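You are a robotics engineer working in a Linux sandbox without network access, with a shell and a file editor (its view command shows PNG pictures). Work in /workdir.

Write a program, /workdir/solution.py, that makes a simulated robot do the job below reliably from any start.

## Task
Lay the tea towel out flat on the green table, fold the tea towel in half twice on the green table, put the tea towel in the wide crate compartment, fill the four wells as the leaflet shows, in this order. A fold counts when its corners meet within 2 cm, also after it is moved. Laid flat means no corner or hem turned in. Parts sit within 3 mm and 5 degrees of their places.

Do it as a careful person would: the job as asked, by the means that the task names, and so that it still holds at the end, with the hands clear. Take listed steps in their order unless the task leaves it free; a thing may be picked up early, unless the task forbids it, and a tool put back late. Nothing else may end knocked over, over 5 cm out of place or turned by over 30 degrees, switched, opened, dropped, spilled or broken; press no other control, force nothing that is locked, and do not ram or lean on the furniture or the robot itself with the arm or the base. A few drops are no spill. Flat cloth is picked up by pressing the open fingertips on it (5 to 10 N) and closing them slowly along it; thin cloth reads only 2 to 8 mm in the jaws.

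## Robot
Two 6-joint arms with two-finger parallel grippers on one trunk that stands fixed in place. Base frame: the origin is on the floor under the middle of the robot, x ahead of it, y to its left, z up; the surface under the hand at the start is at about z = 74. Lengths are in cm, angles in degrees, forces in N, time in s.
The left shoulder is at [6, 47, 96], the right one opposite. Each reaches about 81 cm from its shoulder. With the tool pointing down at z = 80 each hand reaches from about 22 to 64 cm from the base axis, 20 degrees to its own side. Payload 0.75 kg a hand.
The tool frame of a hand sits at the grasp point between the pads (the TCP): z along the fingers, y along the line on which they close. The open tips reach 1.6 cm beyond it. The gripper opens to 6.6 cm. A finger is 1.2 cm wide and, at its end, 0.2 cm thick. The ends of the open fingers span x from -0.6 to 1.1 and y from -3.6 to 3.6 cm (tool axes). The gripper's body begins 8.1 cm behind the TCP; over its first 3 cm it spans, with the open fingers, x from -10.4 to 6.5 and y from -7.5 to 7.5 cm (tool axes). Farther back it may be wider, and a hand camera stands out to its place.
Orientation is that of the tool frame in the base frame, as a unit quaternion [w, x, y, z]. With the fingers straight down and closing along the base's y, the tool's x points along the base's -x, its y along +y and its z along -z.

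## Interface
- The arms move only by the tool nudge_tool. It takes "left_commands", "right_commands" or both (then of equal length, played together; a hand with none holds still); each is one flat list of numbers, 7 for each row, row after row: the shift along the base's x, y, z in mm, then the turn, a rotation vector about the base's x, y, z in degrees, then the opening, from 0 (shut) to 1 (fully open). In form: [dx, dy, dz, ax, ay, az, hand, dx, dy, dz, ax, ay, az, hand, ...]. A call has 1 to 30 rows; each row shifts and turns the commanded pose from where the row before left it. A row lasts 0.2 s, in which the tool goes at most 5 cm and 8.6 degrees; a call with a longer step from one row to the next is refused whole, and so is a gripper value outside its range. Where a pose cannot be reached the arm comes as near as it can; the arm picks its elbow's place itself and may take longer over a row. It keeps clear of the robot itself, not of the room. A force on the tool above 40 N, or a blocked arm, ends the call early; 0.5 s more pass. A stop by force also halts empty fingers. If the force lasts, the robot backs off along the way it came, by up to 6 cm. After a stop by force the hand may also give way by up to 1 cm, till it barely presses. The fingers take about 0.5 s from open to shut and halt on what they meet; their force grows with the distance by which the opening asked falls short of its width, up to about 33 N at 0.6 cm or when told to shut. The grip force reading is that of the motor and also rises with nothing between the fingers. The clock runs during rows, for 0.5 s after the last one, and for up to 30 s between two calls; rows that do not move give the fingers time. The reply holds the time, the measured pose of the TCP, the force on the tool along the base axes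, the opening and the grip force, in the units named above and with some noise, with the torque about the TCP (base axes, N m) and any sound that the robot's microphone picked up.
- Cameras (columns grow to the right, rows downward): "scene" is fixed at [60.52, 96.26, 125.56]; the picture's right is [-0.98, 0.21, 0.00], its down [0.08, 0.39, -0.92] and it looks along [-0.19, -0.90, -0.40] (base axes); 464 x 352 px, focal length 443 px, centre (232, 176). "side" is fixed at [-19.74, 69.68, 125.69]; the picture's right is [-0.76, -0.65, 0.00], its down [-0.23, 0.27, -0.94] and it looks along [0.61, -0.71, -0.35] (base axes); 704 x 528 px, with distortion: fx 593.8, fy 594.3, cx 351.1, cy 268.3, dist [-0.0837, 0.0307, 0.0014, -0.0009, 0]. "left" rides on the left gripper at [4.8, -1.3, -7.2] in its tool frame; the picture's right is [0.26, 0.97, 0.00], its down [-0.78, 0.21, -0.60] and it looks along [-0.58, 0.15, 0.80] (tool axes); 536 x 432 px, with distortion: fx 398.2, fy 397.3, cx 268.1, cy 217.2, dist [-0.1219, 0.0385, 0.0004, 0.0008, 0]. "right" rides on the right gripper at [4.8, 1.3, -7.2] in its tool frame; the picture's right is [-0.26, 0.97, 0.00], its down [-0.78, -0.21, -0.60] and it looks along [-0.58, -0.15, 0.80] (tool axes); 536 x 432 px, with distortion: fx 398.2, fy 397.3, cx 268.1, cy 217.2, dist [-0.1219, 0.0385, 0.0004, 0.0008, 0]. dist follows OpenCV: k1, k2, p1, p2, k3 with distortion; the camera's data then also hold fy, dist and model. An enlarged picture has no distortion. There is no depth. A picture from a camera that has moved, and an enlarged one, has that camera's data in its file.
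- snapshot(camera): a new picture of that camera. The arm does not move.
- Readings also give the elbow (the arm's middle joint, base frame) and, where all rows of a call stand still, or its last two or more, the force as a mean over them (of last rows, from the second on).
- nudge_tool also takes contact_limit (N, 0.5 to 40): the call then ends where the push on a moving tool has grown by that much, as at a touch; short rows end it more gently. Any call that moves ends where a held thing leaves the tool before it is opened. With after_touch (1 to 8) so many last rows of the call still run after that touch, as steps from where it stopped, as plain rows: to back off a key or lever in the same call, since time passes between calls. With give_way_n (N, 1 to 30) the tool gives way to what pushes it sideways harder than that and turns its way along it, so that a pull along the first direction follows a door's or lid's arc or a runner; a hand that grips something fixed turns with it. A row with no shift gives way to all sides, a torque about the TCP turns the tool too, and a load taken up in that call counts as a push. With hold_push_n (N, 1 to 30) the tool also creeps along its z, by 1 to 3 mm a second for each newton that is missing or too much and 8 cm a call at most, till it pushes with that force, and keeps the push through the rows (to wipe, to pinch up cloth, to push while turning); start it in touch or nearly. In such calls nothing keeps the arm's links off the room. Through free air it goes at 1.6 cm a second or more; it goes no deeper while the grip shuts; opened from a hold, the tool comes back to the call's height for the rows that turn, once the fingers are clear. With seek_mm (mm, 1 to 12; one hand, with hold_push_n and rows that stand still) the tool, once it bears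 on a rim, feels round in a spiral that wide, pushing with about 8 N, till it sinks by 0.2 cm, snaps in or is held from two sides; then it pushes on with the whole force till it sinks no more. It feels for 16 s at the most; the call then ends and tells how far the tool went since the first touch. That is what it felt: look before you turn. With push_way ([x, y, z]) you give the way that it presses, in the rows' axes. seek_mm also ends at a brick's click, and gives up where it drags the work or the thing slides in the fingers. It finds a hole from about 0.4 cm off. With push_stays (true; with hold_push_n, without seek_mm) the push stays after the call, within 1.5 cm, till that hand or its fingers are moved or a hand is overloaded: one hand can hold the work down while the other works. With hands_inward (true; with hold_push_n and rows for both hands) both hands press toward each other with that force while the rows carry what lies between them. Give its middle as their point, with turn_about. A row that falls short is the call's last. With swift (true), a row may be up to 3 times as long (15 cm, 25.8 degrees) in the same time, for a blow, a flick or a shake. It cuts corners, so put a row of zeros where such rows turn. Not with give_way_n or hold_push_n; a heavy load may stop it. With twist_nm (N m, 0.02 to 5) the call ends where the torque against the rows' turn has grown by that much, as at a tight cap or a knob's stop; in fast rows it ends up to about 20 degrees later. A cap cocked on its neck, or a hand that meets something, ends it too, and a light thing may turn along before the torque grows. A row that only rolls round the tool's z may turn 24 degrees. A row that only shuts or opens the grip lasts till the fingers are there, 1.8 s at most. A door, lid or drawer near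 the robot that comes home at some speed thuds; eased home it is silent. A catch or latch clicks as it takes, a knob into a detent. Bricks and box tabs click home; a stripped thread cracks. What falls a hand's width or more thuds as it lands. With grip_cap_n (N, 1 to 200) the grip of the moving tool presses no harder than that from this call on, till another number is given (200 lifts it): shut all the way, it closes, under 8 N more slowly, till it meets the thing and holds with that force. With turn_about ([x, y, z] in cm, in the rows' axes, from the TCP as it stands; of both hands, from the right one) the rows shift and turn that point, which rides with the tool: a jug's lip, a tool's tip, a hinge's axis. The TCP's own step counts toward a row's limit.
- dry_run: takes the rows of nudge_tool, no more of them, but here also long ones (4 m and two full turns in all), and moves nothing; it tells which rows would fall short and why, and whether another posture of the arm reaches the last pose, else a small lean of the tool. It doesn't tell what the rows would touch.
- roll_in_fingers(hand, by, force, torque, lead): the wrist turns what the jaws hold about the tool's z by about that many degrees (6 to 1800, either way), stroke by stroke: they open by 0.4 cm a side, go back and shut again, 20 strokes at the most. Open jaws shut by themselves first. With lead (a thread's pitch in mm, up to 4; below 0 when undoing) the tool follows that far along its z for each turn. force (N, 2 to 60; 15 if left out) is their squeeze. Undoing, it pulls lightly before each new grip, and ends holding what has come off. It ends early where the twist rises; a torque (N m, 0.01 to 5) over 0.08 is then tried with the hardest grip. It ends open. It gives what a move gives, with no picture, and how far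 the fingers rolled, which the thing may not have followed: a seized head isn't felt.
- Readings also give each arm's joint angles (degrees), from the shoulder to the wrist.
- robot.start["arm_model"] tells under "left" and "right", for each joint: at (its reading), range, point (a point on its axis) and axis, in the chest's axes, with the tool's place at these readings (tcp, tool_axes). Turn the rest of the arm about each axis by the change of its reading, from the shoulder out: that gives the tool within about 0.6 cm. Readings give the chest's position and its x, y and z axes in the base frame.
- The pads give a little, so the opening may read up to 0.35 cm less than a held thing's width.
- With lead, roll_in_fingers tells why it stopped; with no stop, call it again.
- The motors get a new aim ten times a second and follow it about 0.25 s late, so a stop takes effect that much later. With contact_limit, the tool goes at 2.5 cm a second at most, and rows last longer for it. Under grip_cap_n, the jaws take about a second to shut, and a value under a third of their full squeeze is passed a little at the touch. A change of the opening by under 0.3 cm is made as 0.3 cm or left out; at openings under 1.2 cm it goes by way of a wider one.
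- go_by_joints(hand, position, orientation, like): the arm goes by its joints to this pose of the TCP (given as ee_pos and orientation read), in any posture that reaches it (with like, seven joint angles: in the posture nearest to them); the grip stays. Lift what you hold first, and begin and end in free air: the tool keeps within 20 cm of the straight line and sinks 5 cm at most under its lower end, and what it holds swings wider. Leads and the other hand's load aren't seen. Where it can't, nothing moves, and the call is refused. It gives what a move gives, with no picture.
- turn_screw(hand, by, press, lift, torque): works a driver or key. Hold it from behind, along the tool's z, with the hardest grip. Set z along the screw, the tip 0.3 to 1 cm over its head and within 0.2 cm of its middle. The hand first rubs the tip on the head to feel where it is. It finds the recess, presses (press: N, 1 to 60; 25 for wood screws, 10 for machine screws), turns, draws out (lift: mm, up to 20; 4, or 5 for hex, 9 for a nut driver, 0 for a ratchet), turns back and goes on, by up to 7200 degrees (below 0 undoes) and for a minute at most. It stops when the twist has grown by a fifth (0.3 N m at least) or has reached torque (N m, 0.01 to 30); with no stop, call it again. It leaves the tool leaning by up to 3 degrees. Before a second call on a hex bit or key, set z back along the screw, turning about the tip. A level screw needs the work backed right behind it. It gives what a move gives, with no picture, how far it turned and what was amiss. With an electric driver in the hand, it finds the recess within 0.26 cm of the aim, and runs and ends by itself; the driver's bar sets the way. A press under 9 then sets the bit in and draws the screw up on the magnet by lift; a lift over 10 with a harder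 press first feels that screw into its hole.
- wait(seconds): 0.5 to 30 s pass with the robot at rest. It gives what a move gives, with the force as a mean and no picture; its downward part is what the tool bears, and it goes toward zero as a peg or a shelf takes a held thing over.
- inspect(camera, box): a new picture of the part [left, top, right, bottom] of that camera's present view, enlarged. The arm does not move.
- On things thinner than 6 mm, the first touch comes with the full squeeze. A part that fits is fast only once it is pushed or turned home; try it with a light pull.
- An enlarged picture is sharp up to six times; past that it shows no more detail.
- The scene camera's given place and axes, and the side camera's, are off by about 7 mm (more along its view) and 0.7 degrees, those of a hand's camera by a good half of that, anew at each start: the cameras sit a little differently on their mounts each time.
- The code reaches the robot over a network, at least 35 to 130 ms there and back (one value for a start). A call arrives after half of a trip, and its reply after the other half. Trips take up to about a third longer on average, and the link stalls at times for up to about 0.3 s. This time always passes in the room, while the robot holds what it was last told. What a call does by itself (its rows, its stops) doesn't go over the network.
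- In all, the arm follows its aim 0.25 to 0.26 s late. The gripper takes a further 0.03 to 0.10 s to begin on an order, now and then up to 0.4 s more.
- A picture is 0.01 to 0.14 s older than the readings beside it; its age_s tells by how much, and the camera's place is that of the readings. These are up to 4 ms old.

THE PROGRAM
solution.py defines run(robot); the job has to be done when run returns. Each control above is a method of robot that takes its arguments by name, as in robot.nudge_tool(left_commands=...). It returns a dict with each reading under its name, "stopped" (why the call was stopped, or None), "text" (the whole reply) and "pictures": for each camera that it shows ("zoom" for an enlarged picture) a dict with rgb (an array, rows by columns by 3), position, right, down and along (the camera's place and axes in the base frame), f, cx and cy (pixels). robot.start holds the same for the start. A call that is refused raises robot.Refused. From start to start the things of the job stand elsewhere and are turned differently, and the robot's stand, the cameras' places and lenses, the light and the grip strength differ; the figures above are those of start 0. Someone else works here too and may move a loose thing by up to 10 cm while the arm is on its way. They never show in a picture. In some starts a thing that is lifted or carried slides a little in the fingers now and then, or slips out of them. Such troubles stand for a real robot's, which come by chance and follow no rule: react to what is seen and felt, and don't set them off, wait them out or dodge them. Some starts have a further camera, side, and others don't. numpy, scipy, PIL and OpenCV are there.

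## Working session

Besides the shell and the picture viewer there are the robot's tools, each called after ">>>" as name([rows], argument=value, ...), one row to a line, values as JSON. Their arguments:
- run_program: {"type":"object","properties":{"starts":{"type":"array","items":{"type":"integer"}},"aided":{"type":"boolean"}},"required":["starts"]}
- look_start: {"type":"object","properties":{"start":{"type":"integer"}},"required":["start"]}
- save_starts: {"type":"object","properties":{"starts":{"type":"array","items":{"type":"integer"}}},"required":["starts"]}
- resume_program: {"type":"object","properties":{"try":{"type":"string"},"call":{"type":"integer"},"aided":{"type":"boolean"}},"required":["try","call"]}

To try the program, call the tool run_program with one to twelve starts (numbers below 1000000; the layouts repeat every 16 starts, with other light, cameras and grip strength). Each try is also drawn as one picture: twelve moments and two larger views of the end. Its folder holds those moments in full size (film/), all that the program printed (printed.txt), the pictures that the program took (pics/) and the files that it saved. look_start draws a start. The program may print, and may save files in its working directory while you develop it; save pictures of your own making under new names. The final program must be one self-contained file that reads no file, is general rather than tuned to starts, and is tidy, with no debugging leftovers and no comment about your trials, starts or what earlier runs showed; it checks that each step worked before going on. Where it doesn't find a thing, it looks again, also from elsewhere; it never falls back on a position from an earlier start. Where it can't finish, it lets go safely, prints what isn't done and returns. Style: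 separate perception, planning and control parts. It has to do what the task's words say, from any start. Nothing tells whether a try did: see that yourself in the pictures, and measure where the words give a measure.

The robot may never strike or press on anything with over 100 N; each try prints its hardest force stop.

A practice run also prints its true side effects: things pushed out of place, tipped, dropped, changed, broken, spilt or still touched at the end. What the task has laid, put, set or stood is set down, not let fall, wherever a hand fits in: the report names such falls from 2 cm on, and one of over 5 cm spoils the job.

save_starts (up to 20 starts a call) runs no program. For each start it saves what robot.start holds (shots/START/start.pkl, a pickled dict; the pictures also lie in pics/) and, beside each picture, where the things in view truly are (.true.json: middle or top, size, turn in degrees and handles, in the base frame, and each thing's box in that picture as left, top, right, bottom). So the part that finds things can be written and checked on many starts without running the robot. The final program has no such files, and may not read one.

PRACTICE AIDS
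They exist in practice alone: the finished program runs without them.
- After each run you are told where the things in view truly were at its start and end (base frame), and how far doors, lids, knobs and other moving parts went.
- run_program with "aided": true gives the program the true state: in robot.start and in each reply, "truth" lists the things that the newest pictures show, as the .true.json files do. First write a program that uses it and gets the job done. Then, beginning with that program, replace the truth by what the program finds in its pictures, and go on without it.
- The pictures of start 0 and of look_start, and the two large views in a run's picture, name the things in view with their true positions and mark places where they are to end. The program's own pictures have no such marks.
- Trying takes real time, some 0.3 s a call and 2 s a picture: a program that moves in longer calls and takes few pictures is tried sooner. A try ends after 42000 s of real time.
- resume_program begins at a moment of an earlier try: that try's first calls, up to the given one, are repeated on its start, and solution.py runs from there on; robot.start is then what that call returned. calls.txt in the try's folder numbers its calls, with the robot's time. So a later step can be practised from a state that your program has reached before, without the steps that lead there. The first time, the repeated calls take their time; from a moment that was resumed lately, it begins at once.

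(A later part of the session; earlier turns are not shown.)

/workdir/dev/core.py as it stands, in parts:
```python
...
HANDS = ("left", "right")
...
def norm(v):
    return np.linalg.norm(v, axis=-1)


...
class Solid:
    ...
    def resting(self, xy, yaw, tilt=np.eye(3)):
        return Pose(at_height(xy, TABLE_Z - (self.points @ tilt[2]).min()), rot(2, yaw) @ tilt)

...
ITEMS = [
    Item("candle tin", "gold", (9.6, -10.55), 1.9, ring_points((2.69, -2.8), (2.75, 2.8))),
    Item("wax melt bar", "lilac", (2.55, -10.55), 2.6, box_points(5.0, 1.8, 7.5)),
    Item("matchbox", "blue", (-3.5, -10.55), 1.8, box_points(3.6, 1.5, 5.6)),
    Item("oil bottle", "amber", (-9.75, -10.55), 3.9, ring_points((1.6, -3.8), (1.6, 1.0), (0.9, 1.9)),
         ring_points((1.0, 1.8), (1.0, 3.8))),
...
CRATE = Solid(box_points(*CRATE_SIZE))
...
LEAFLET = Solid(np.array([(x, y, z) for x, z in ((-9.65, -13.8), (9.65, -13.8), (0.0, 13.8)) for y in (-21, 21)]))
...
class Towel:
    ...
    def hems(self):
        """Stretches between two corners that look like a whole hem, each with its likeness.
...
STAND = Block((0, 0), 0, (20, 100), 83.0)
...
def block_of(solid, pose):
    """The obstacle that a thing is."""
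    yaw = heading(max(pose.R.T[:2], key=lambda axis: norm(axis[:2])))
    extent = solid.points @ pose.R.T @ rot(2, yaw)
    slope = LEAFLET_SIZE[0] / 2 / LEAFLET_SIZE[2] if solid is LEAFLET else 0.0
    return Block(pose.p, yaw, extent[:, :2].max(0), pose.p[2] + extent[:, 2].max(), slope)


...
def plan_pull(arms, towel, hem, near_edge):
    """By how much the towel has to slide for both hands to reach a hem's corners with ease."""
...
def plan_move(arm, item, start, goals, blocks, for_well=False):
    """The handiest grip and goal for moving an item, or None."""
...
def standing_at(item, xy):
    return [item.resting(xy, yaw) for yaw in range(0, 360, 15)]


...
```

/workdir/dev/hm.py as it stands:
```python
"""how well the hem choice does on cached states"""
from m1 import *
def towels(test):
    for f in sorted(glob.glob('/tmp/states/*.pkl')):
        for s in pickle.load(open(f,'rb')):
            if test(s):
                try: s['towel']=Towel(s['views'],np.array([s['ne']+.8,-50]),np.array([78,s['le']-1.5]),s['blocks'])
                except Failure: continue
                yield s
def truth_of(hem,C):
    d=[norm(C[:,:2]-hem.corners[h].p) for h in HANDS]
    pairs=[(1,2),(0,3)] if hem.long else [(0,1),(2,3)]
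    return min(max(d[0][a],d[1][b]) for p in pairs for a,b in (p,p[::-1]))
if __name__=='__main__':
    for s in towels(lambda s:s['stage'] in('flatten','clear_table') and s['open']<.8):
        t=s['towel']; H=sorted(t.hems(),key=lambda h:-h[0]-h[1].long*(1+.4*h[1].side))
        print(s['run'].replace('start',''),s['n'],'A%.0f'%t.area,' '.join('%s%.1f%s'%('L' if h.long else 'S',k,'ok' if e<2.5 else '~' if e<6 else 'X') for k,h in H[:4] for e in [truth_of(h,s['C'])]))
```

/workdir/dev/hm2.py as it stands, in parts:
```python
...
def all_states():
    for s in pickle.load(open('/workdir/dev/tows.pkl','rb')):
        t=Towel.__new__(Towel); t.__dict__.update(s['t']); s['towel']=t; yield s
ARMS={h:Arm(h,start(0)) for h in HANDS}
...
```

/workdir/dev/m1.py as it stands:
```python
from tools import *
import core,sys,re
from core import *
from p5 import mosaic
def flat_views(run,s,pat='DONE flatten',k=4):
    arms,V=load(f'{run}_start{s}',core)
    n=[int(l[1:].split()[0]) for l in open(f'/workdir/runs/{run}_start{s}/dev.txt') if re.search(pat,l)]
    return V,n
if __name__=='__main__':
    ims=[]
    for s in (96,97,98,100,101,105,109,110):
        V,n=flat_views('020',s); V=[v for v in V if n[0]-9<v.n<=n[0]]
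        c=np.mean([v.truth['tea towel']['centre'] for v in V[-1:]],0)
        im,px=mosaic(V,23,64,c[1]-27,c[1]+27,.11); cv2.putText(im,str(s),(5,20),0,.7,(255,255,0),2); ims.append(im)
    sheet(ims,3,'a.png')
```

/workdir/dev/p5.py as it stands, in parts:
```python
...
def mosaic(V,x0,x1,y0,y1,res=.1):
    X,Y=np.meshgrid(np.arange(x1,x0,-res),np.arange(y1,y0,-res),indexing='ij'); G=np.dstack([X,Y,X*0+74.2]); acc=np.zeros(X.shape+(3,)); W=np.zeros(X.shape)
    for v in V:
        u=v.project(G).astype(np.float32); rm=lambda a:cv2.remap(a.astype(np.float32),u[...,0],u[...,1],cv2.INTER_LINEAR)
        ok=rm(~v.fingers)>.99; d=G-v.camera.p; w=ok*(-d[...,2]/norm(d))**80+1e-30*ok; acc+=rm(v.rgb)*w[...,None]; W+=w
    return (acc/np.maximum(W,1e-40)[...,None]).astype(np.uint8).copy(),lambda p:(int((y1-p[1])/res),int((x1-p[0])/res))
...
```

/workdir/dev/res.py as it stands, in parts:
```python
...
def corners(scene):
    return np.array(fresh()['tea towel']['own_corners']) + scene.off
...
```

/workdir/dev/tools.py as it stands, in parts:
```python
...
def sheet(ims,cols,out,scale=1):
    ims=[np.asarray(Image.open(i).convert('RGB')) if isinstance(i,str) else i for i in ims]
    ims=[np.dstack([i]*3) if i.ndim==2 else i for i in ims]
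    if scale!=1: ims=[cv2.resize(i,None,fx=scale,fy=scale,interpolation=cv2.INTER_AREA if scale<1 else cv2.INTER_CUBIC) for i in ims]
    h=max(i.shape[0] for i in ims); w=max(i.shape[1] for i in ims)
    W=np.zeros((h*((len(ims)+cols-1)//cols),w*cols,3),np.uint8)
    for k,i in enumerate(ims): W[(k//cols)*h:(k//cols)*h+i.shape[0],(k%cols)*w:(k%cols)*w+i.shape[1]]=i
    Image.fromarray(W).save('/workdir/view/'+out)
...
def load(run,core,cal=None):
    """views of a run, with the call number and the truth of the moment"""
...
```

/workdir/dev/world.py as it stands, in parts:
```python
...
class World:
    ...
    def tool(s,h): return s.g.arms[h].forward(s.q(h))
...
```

```bash
cd /workdir/dev; python3 k2.py 024 114 122 | cut -c1-170 | sed 's/np.int64//g'; python3 k2.py 025 129 131 132 | cut -c1-170| sed 's/np.int64//g'; python3 k2.py 026 150 151 154| cut -c1-170| sed 's/np.int64//g'; python3 - <<'E'
from m1 import *
ims=[]
for f in ('_old/024_start114','_old/024_start122','_old/025_start129','_old/025_start131','_old/025_start132','_old/026_start151','_old/026_start154','/027_start161'):
    for s in pickle.load(open(f'/tmp/states{f}.pkl','rb')):
        if s['open']<.92 or s['stage']!='flatten': continue
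        C=s['C']; e={k:np.mean([abs(norm(C[k]-C[(k+j)%4])-(31.2 if norm(C[k]-C[(k+j)%4])<36 else 45.2)) for j in(1,3)]) for k in(1,3)}; k=max(e,key=e.get)
        if e[k]<1.3: continue
        c=C[k]; im,px=mosaic(s['views'],c[0]-8,c[0]+8,c[1]-8,c[1]+8,.07); cv2.circle(im,px(c),3,(0,0,255),-1); cv2.putText(im,f"{f[-3:]} {s['n']} c{k} z{c[2]}",(3,14),0,.5,(0,0,255),1); ims.append(im)
sheet(ims,7,'a.png')
E
```

```text
114 120 heap near [(1), (3)] op [0.2, 0.23] corner-tip [10.2  2.9 -3. ] [ 0.2 -2.  -2.7] open 0.65 W L28.2 R5.8 top 76.4
114 154 again far  [(1), (2)] op [0.2, 0.2] corner-tip [ 1.7  1.9 -2.9] [ 1.1 -2.   0.5] open 0.97 W L27.8 R30.4 top 76.0
114 195 again near [(0), (3)] op [0.2, 0.2] corner-tip [-1.2  2.5 -1.5] [ 0.7  0.9 -2.7] open 0.93 W L25.8 R31.1 top 75.4
114 231 again far  [(1), (2)] op [0.23, 0.25] corner-tip [ 2.9  0.2 -0.3] [ 1.5 -1.9 -1.1] open 0.93 W L26.3 R29.6 top 75.5
122 125 heap near [(0), (3)] op [0.18, 0.22] corner-tip [ 5.3 -2.  -3.1] [-1.9 -0.9 -2.8] open 0.63 W L29.3 R4.9 top 77.1
122 167 again far  [(1), (2)] op [0.22, 0.22] corner-tip [-1.  -0.7 -2.5] [ 1.6 -2.4 -1.5] open 0.94 W L31.6 R24.6 top 75.7
122 201 again near [(0), (3)] op [0.22, 0.22] corner-tip [-1.1  1.7 -1.1] [-1.  -2.6 -1.6] open 1.0 W L31.5 R28.1 top 74.7
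129 143 heap near [(2), (1)] op [0.18, 0.22] corner-tip [-1.9 -0.1 -1.8] [-0.5 -1.7 -1.5] open 0.96 W L24.9 R31.4 top 75.9
129 187 again near [(2), (1)] op [0.18, 0.22] corner-tip [-0.9  2.9 -1.8] [-0.7 -0.5 -2.9] open 0.95 W L25.5 R31.5 top 75.8
131 116 heap near [(2), (1)] op [0.23, 0.22] corner-tip [-2.1  0.8 -0.9] [-2.6 -0.5 -1.7] open 0.96 W L31.1 R29.3 top 76.3
131 159 again near [(2), (1)] op [0.16, 0.2] corner-tip [ 0.8  2.2 -2.6] [-0.3 -0.7 -2.9] open 0.99 W L31.0 R28.4 top 74.8
131 200 again far  [(3), (0)] op [0.2, 0.2] corner-tip [ 1.   0.6 -2.6] [ 1.3 -3.2 -1.7] open 0.99 W L30.7 R28.4 top 75.0
131 243 again near [(2), (1)] op [0.16, 0.2] corner-tip [ 0.1  2.8 -1.5] [ 2.3 -2.8 -2.5] open 0.91 W L24.8 R28.3 top 75.5
131 284 again far  [(3), (0)] op [0.2, 0.2] corner-tip [ 0.7 -0.  -2.7] [ 1.5 -3.1 -1.5] open 0.97 W L30.6 R25.3 top 76.7
132 122 heap near [(2), (1)] op [0.22, 0.22] corner-tip [-0.7 -0.6 -2.7] [-1.4 -2.1 -1.5] open 0.94 W L27.1 R31.5 top 75.9
132 158 again near [(2), (1)] op [0.24, 0.24] corner-tip [-1.7  0.4 -1.5] [-2.1 -1.4 -1.8] open 0.97 W L27.4 R29.8 top 76.3
132 203 again near [(2), (1)] op [0.24, 0.24] corner-tip [-1.9  0.9 -1.4] [-1.6 -0.3  1. ] open 0.8 W L23.7 R22.0 top 77.3
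132 239 again near [(2), (1)] op [0.19, 0.24] corner-tip [-2.2 -1.5  0.3] [-2.3 -1.4 -1.4] open 0.93 W L28.6 R31.4 top 76.1
132 276 again near [(2), (1)] op [0.24, 0.29] corner-tip [-1.5  0.6 -3.5] [-2.3 -1.4 -1.3] open 0.87 W L27.8 R27.9 top 76.6
150 102 heap far  [(0), (2)] op [0.34, 0.27] corner-tip [-0.2  3.3 -3. ] [ 1.3 -2.2 -1.3] open 0.51 W L30.4 R16.2 top 77.1
150 137 again far  [(0), (2)] op [0.22, 0.21] corner-tip [-1.1  4.6  1.6] [-0.1 -1.5  1.7] open 0.48 W L28.3 R20.8 top 77.0
150 171 again near [(0), (3)] op [0.23, 0.22] corner-tip [-1.2  3.  -1.6] [-1.6 -0.9 -1.9] open 0.79 W L31.2 R9.0 top 76.5
150 209 again near [(0), (3)] op [0.16, 0.21] corner-tip [-0.3  1.8  0.8] [-2.5 -1.7 -1.7] open 0.99 W L30.4 R31.0 top 75.6
150 273 unfold near [(0), (3)] op [0.2, 0.2] corner-tip [-0.4  2.3 -1.8] [-3.1 -0.1  0.1] open 0.88 W L31.2 R22.6 top 75.8
150 309 again far  [(1), (2)] op [0.18, 0.2] corner-tip [ 2.3  0.7 -1.3] [ 1.6 -1.6 -1.3] open 0.97 W L30.9 R29.3 top 75.3
150 374 unfold near [(0), (2)] op [0.87, 0.27] corner-tip [-0.6  0.9 -0.2] [-0.  -2.3 -1.8] open 0.51 W L6.2 R23.7 top 77.1
150 410 again near [(0), (2)] op [0.23, 0.26] corner-tip [-0.7  2.6 -1.7] [ 1.1 -3.1 -0.1] open 0.59 W L7.9 R28.7 top 77.5
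151 135 heap near [(2), (1)] op [0.19, 0.22] corner-tip [ 0.   2.1 -1.9] [-0.9 -2.  -1.4] open 0.98 W L28.2 R31.3 top 75.3
151 169 again far  [(3), (0)] op [0.21, 0.22] corner-tip [ 2.9  1.7 -0.8] [ 0.9 -2.6 -1.3] open 0.84 W L23.8 R29.2 top 76.5
151 206 again near [(2), (1)] op [0.19, 0.19] corner-tip [-0.7  2.4 -0.9] [-0.9 -2.8 -1.2] open 0.99 W L31.1 R30.9 top 74.9
151 271 unfold near [(2), (1)] op [0.22, 0.14] corner-tip [0.1 1.7 0. ] [-0.1  1.   0.4] open 0.97 W L31.2 R28.9 top 75.0
151 334 unfold near [(2), (1)] op [0.18, 0.22] corner-tip [0.1 1.6 1.2] [-0.3  0.6 -2.2] open 0.93 W L31.2 R24.9 top 76.1
151 372 again far  [(3), (0)] op [0.22, 0.22] corner-tip [ 2.5  1.7 -1.5] [ 1.3 -2.4 -0.4] open 0.97 W L29.6 R27.2 top 75.7
151 408 again far  [(3), (0)] op [0.22, 0.22] corner-tip [ 2.3  1.8 -2.2] [ 1.6 -2.3  1. ] open 0.98 W L31.2 R27.2 top 75.7
151 451 again far  [(3), (0)] op [0.22, 0.22] corner-tip [ 1.2  1.6 -2.9] [ 1.3 -2.5 -0.4] open 0.92 W L31.2 R27.2 top 76.8
154 118 heap near [(2), (1)] op [0.22, 0.19] corner-tip [ 0.  -0.3 -2.5] [-1.5 -2.9 -3.4] open 0.96 W L27.1 R31.3 top 76.0
154 155 again near [(2), (1)] op [0.22, 0.22] corner-tip [ 0.   2.3 -2.8] [-2.3 -2.7 -2. ] open 0.86 W L25.3 R28.4 top 76.6
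154 192 again near [(2), (1)] op [0.26, 0.26] corner-tip [ 1.8  1.8 -2.7] [-0.4 -2.4 -2.9] open 0.86 W L23.3 R30.6 top 76.2
154 227 again far  [(3), (0)] op [0.22, 0.22] corner-tip [ 2.2 -0.4 -2.3] [ 1.7 -2.2 -1.4] open 0.94 W L30.8 R31.3 top 75.6
154 263 again near [(2), (1)] op [0.26, 0.26] corner-tip [-0.3  1.7 -1.8] [-0.7 -2.8 -1.5] open 0.98 W L31.5 R30.2 top 75.1
154 325 unfold near [(2), (1)] op [0.26, 0.26] corner-tip [ 0.2  1.6 -1.7] [-0.2 -1.  -2.9] open 0.91 W L31.3 R23.2 top 76.1
154 362 again far  [(3), (0)] op [0.26, 0.22] corner-tip [ 1.3  1.7 -1.1] [ 1.  -2.9 -1.6] open 0.99 W L31.5 R29.2 top 75.5
```

View /workdir/view/a.png

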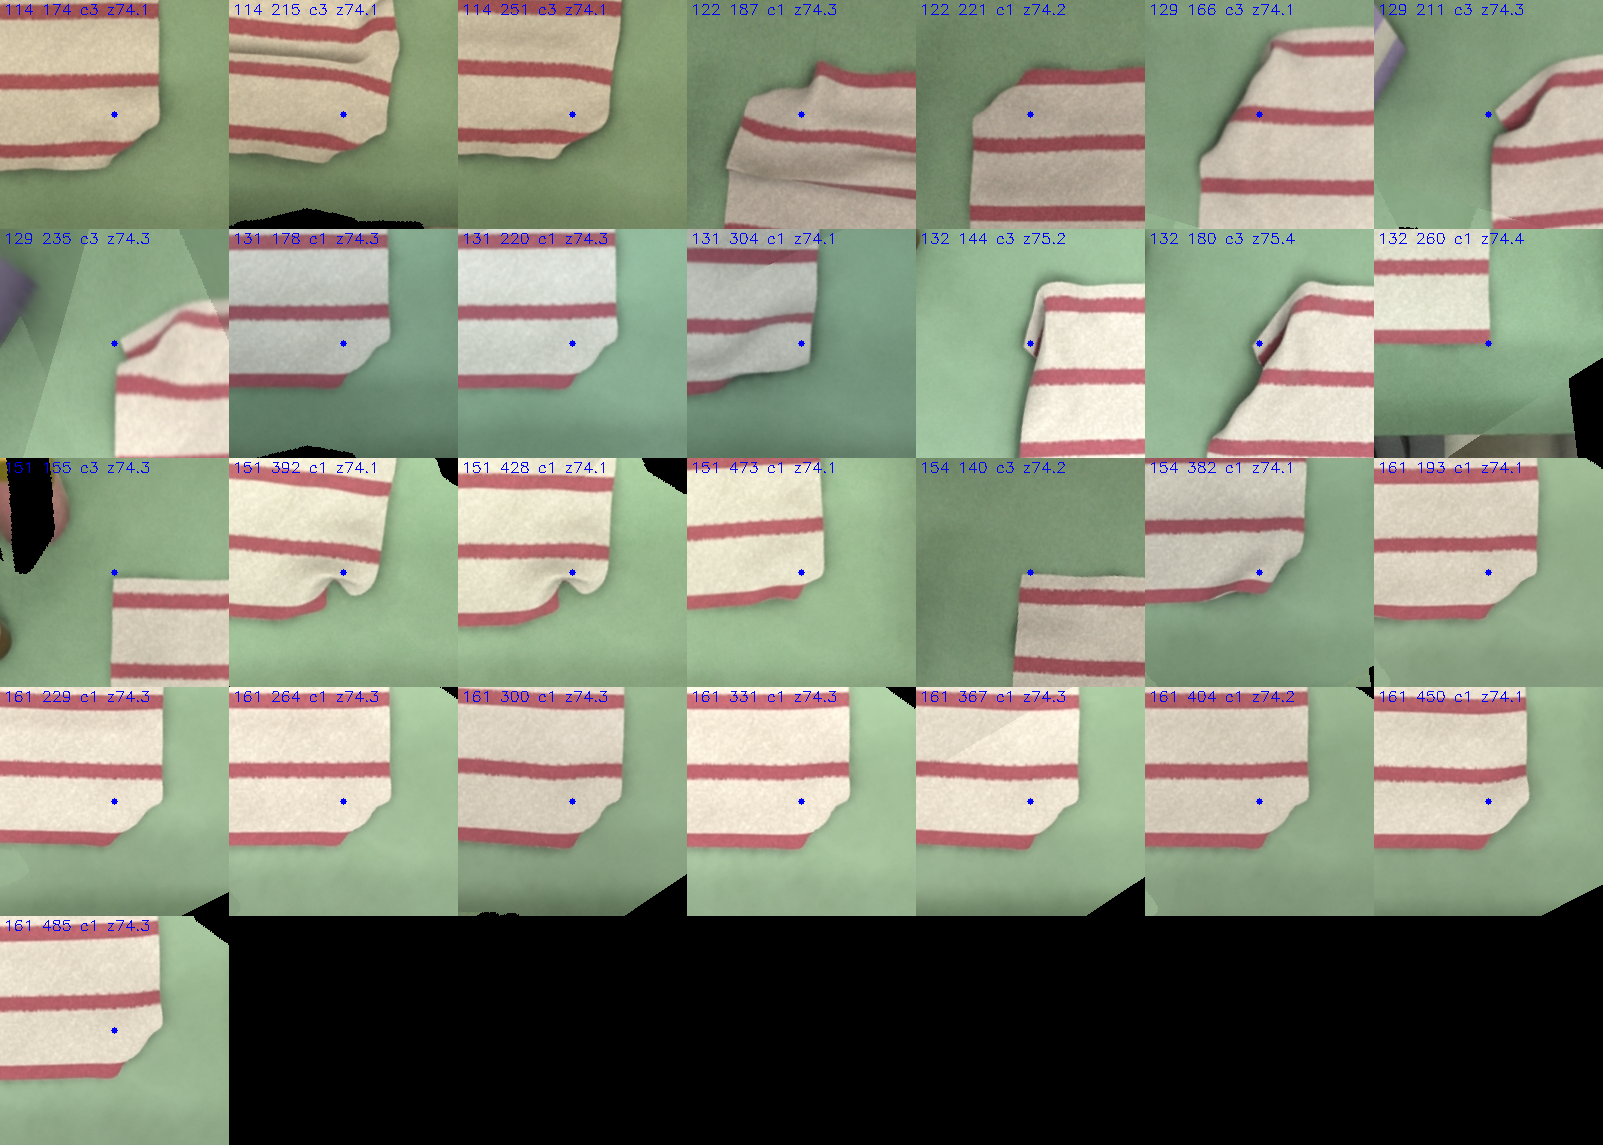

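```bash
cd /workdir/dev; cat devkit.py; cat build.sh; cat res.py | head -40; ls /workdir/runs | grep -v '_start[0-9]*$' | head; grep -l resum *.py; sed -n '260,268p' /workdir/runs/027_start161/calls.txt; grep -n '^\[26[0-9]' /workdir/runs/027_start161/dev.txt | cut -c1-200
```

```text
# ---- development only
import pickle, time, os, sys, traceback
np.set_printoptions(precision=2, suppress=True, linewidth=200)
T0 = time.time(); np.set_printoptions(legacy='1.25')
class Tap:
    def __init__(s, robot):
        s.robot = robot; s.start = robot.start; s.Refused = robot.Refused; s.log = [('start', {}, robot.start)]
        s.truth = {t['name']: t for t in robot.start.get('truth', [])}; s.out = open('dev.txt', 'w'); s.t = robot.start.get('t', 0); s.n = 0
    def say(s, *a):
        print('[%d %.0fs %.0fr]' % (s.n, s.t, time.time() - T0), *a, file=s.out, flush=True)
    def __getattr__(s, name):
        def call(**kw):
            r = getattr(s.robot, name)(**kw); s.n += 1
            s.log.append((name, kw, r)); s.t = r.get('t', s.t)
            for t in r.get('truth', []): s.truth[t['name']] = t
            odd = [(k + ': ' + str(r[k]))[:130] for k in r if not k.startswith(('left_', 'right_', 'chest', 'left joints', 'right joints', 'stops so', 'stopped in')) and k not in ('t', 'text', 'pictures', 'truth', 'taken', 'head pan, tilt') and r[k] is not None]
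            if odd and name != 'inspect': s.say('NOTE', name, odd)
            return r
        return call
    def save(s):
        pickle.dump(s.log, open('log.pkl', 'wb'))
def report(g, tag=''):
    for h in HANDS:
        a, b = g.pose(h), g.target(h)
        g.robot.say(tag, h[0], a.p, 'err', a.p - b.p, turn_vector(a.R @ b.R.T).round(1), 'F', g.force(h), 'op', g.opening(h), g.reading[h + '_finger_force'])
def practice(robot):
    tap = Tap(robot)
    try:
        main(tap)
    except BaseException:
        print(traceback.format_exc()[-250:]); tap.say(traceback.format_exc())
    tap.save()
#!/bin/bash
# usage: build.sh [extra files]; concatenates the parts into solution.py
cd /workdir; cat src/[a-y]_*.py > dev/core.py; cat dev/core.py "$@" > solution.py; python3 -m py_compile solution.py


# ---- resuming
import re
def restore(robot, run):
    """Rig and scene as they were at the resumed call of that run."""
    global TAP
    TAP = robot; s = number(); folder = f'/workdir/runs/{run}_start{s}/'
    first = pickle.load(open(f'/workdir/shots/{s % 16}/start.pkl', 'rb'))
    robot.start = dict(first, **robot.wait(seconds=0.5)); robot.start['pictures'] = {'side': 0} if os.path.exists(folder + 'pics/000_side.png') else {}
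    rig = Rig(robot)
    for h, e in pickle.load(open(folder + 'cal.pkl', 'rb')).items():
        rig.arms[h].errors = e; rig.resync(h); rig.width[h] = JAW_SPAN if rig.opening(h) > 6.2 else rig.opening(h) * (rig.opening(h) > 1.5)
    scene = Scene(rig); text = open(folder + 'dev.txt').read()
    v = [float(x) for x in re.findall(r'-?\d+\.?\d*(?:e-?\d+)?', re.search(r'\] crate (.*)', text).group(1))]
    scene.crate = CRATE.resting(v[:2], v[3]); scene.leaflet = LEAFLET.resting(v[4:6], 0); scene.layout = Layout(v[7], v[8], scene.crate)
    T = fresh(); scene.off = np.mean([[float(x) for x in m.split()] for m in re.findall(r'picked .* est err \[(.*?)\]', text)[:4]] or [[.5, 0, 0]], 0) * [1, 1, 0]
    for it in ITEMS:
        if NAMES[it] in T: scene.note(it, it.resting(np.add(T[NAMES[it]]['centre'], scene.off), T[NAMES[it]]['yaw']))
    scene.towel_centre = np.array(T['tea towel']['centre'][:2])
    say('restored', scene.off); tw('start')
    return rig, scene
def corners(scene):
    return np.array(fresh()['tea towel']['own_corners']) + scene.off
def spread(C):
    C = np.array(C); return norm(C[:, None] - C).max()
cl.py
e6.py
res.py
260 374.5 s nudge_tool
261 374.6 s snapshot
262 374.8 s snapshot
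263 378.0 s nudge_tool
264 378.2 s snapshot
265 378.7 s snapshot
266 378.8 s snapshot
267 383.3 s nudge_tool
268 383.4 s snapshot
121:[264 378s 2068r] seen [[28.3, -25.7], [59.4, -25.9], [59.8, 20.1], [28.4, 20.1]] L [45.94 45.8 ] W [31.18 31.44] rag 2.5 area 1438
122:[266 378s 2071r] is open 0.99 top 74.7 [[59.4, -25.4, 74.1], [31.4, -22.4, 74.3], [28.3, 20.0, 74.7], [59.7, 20.2, 74.1]]
123:[266 378s 2071r] hem long 1 [array([28.67, 19.99]), array([ 28.28, -21.94])] 42.0 pull [0. 0.]
124:[266 378s 2071r] pinch [('l', array([33.56, 17.46]), -93, 0), ('r', array([ 33.78, -21.76]), 67, 0)]
125:[268 383s 2083r] margin 3.1500000000000004
126:[269 383s 2085r] margin 3.9000000000000004
```

```bash
cd /workdir/runs; for s in 160 161 162 163 164 165 166 167 168 171 173 174; do grep -A1 '] trailed' 027_start$s/dev.txt | cut -c1-150 | sed "s/^/$s /; s/open.*top//; s/array//" | grep -v '^... --' | paste - - | cut -c1-220; done
```

```text
160 [106 152s 600r] trailed  94.0 [[58.3, -10.0, 74.1], [28.2, -6.8, 74.1], [31.3, 14.7, 90.2], [43.6, 7.6, 75.6]]	160 [107 152s 602r] pinch [('r', ([33.04, -7.94]), 63, 0)]
161 [129 198s 851r] trailed  94.3 [[58.1, -10.3, 74.1], [29.1, -7.1, 74.1], [30.6, 13.9, 90.0], [45.1, 10.4, 74.1]]	161 [130 198s 855r] pinch [('r', ([38.57, -9.56]), 89, 0)]
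162 [110 173s 674r] trailed  95.1 [[54.0, -14.4, 74.3], [30.7, 0.9, 74.1], [31.9, 17.2, 91.6], [28.5, 10.9, 74.1]]	162 [111 173s 676r] pinch [('r', ([38.64, -6.28]), 90, 0)]
163 [109 166s 578r] trailed  94.4 [[56.7, -7.5, 74.1], [28.4, -4.1, 74.1], [33.5, 19.0, 92.0], [33.7, 2.7, 74.7]]	163 [110 166s 580r] pinch [('r', ([36.78, -6.11]), 88, 0)]
164 [103 149s 606r] trailed  94.4 [[61.5, -7.0, 74.1], [31.6, -7.3, 74.1], [31.1, 12.3, 90.3], [42.5, 7.0, 74.4]]	164 [104 149s 608r] pinch [('r', ([36.55, -5.11]), 90, 0)]
165 [101 157s 726r] trailed  94.5 [[52.8, -2.5, 74.1], [27.9, -2.7, 74.1], [29.3, 18.2, 91.4], [37.4, 6.3, 75.7]]	165 [102 157s 729r] pinch [('r', ([33.54, -6.26]), 96, 0)]
166 [110 167s 628r] trailed  94.8 [[56.5, -9.6, 74.1], [26.7, -4.7, 74.1], [31.9, 14.9, 92.8], [40.2, 3.1, 74.5]]	166 [111 167s 630r] pinch [('r', ([32.29, -3.05]), 90, 0)]
167 [107 164s 723r] trailed  95.0 [[62.4, -8.7, 74.1], [32.7, -16.6, 74.1], [30.6, 10.9, 95.0], [44.7, -1.0, 76.6]]	167 [108 164s 725r] pinch [('r', ([ 37.15, -13.62]), 97, 0)]
168 [104 152s 647r] trailed  94.4 [[59.7, -10.0, 74.1], [29.8, -5.6, 74.1], [32.1, 14.9, 91.7], [47.0, 7.8, 75.6]]	168 [105 152s 649r] pinch [('r', ([35.68, -4.25]), 90, 0)]
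168 [161 234s 1184r] trailed  94.9 [[49.8, 24.5, 74.1], [55.0, 0.3, 74.4], [29.2, 3.2, 74.1], [33.8, 13.7, 93.9]]	168 [162 234s 1186r] pinch [('r', ([36.63,  3.1 ]), 90, 0)]
168 [217 324s 1931r] trailed  96.3 [[31.7, 15.9, 94.2], [32.9, 5.7, 74.4], [49.8, 0.4, 74.4], [37.8, -7.3, 74.1]]	168 [218 324s 1933r] pinch [('r', ([42.42, -7.88]), 104, 0)]
171 [117 170s 696r] trailed  94.0 [[59.6, -11.7, 74.1], [28.8, -11.3, 74.1], [30.4, 13.3, 90.8], [44.4, 0.4, 75.9]]	171 [118 170s 697r] pinch [('r', ([ 33.99, -10.05]), 80, 0)]
173 [128 192s 785r] trailed  94.1 [[56.6, -9.6, 74.1], [30.1, -5.3, 74.1], [32.5, 13.5, 90.2], [42.7, 8.1, 74.3]]	173 [129 192s 786r] pinch [('r', ([35.95, -9.32]), 90, 0)]
174 [129 172s 719r] trailed  95.3 [[29.2, 17.2, 86.8], [31.7, 18.1, 76.1], [55.3, 10.0, 75.0], [39.8, -3.5, 74.5]]	174 [130 172s 720r] pinch [('r', ([38.93,  2.98]), 90, 3)]
```

```bash
cd /workdir/dev; cat ed.py; python3 - <<'E'
from hm2 import *
import time
B=[STAND,block_of(CRATE,CRATE.resting((42,-44),0)),block_of(LEAFLET,LEAFLET.resting((72,-48),0))]
for it in ITEMS:
  for xy in ((73.5,16.3),(76,10),(74,0),(78,20),(72,-8),(70,-15)):
    p=it.resting(xy,30); out=[]
    for h in HANDS:
      for spot in ((32,0),(36,0),(44,16),(46,6),(54,8)):
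        t0=time.time(); r=plan_move(ARMS[h],it,p,standing_at(it,spot),B); out.append('-' if r is None else '%d'%math.degrees(math.acos(-r[0].tool.R[2,2])))
    print(it.name,xy,*out)
for s in all_states():
    if s['run'] in('027_174',) : 
        for l,h in sorted(s['towel'].hems(),key=lambda x:-x[0])[:5]: print('%.1f'%l,h.long,h.length,[h.corners[k].p for k in HANDS],plan_pull(ARMS,s['towel'],h,s['ne']),truth_of(h,s['C']))
        print(s['C'])
E
```

```text
def sub(f,a,b,end=None):
    s=open('/workdir/src/'+f).read()
    assert s.count(a)==1,(f,a,s.count(a))
    i=s.index(a); j=s.index(end,i) if end else i+len(a)
    open('/workdir/src/'+f,'w').write(s[:i]+b+s[j:])
candle tin (73.5, 16.3) - - - - - - - - - -
candle tin (76, 10) - - - - - - - - - -
candle tin (74, 0) - - - - - - - - - -
candle tin (78, 20) - - - - - - - - - -
candle tin (72, -8) - - - - - - - - - -
candle tin (70, -15) - - - - - 42 42 48 42 48
wax melt bar (73.5, 16.3) - - - - - - - - - -
wax melt bar (76, 10) - - - - - - - - - -
wax melt bar (74, 0) - - - - - - - - - -
wax melt bar (78, 20) - - - - - - - - - -
wax melt bar (72, -8) - - - - - - - - - -
wax melt bar (70, -15) - - - - - 36 36 48 36 42
matchbox (73.5, 16.3) - - - - - - - - - -
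matchbox (76, 10) - - - - - - - - - -
matchbox (74, 0) - - - - - - - - - -
matchbox (78, 20) - - - - - - - - - -
matchbox (72, -8) - - - - - - - - - -
matchbox (70, -15) - - - - - 36 36 - 36 -
oil bottle (73.5, 16.3) - - - - - - - - - -
oil bottle (76, 10) - - - - - - - - - -
oil bottle (74, 0) - - - - - - - - - -
oil bottle (78, 20) - - - - - - - - - -
oil bottle (72, -8) - - - - - - - - - -
oil bottle (70, -15) - - - - - 42 42 48 42 48
7.2 False 29.25 [array([ 61.16, -14.47]), array([ 39.91, -28.69])] [-13.16  23.  ] 2.3897430704943488
7.1 False 33.75 [array([38.25, -5.62]), array([ 61.16, -14.47])] [-12.16   0.  ] 12.579416932569826
4.1 False 21.5 [array([ 37.19, -11.46]), array([51.76, -9.94])] [-12.16   5.  ] 8.313200383686542
3.5 True 44.5 [array([51.76, -9.94]), array([ 39.91, -28.69])] [-10.16  15.  ] 10.717452645325297
3.2 True 39.75 [array([ 37.19, -11.46]), array([ 61.16, -14.47])] [-13.16   4.  ] 12.292335737999423
[[ 42.3  -4.9  74.1]
 [ 49.4 -10.   74.1]
 [ 59.2 -13.1  76.9]
 [ 40.  -28.5  74.2]]
```

```bash
cd /workdir; ls; wc -l src/*.py; cat dev/build.sh; cat dev/ed.py
```

```text
__pycache__
dev
pics
runs
shots
solution.py
src
start0
view
   184 src/a_base.py
   189 src/b_view.py
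   317 src/c_things.py
   201 src/d_towel.py
   505 src/f_plan.py
   272 src/g_rig.py
   575 src/h_job.py
  2243 total
#!/bin/bash
# usage: build.sh [extra files]; concatenates the parts into solution.py
cd /workdir; cat src/[a-y]_*.py > dev/core.py; cat dev/core.py "$@" > solution.py; python3 -m py_compile solution.py
def sub(f,a,b,end=None):
    s=open('/workdir/src/'+f).read()
    assert s.count(a)==1,(f,a,s.count(a))
    i=s.index(a); j=s.index(end,i) if end else i+len(a)
    open('/workdir/src/'+f,'w').write(s[:i]+b+s[j:])
```

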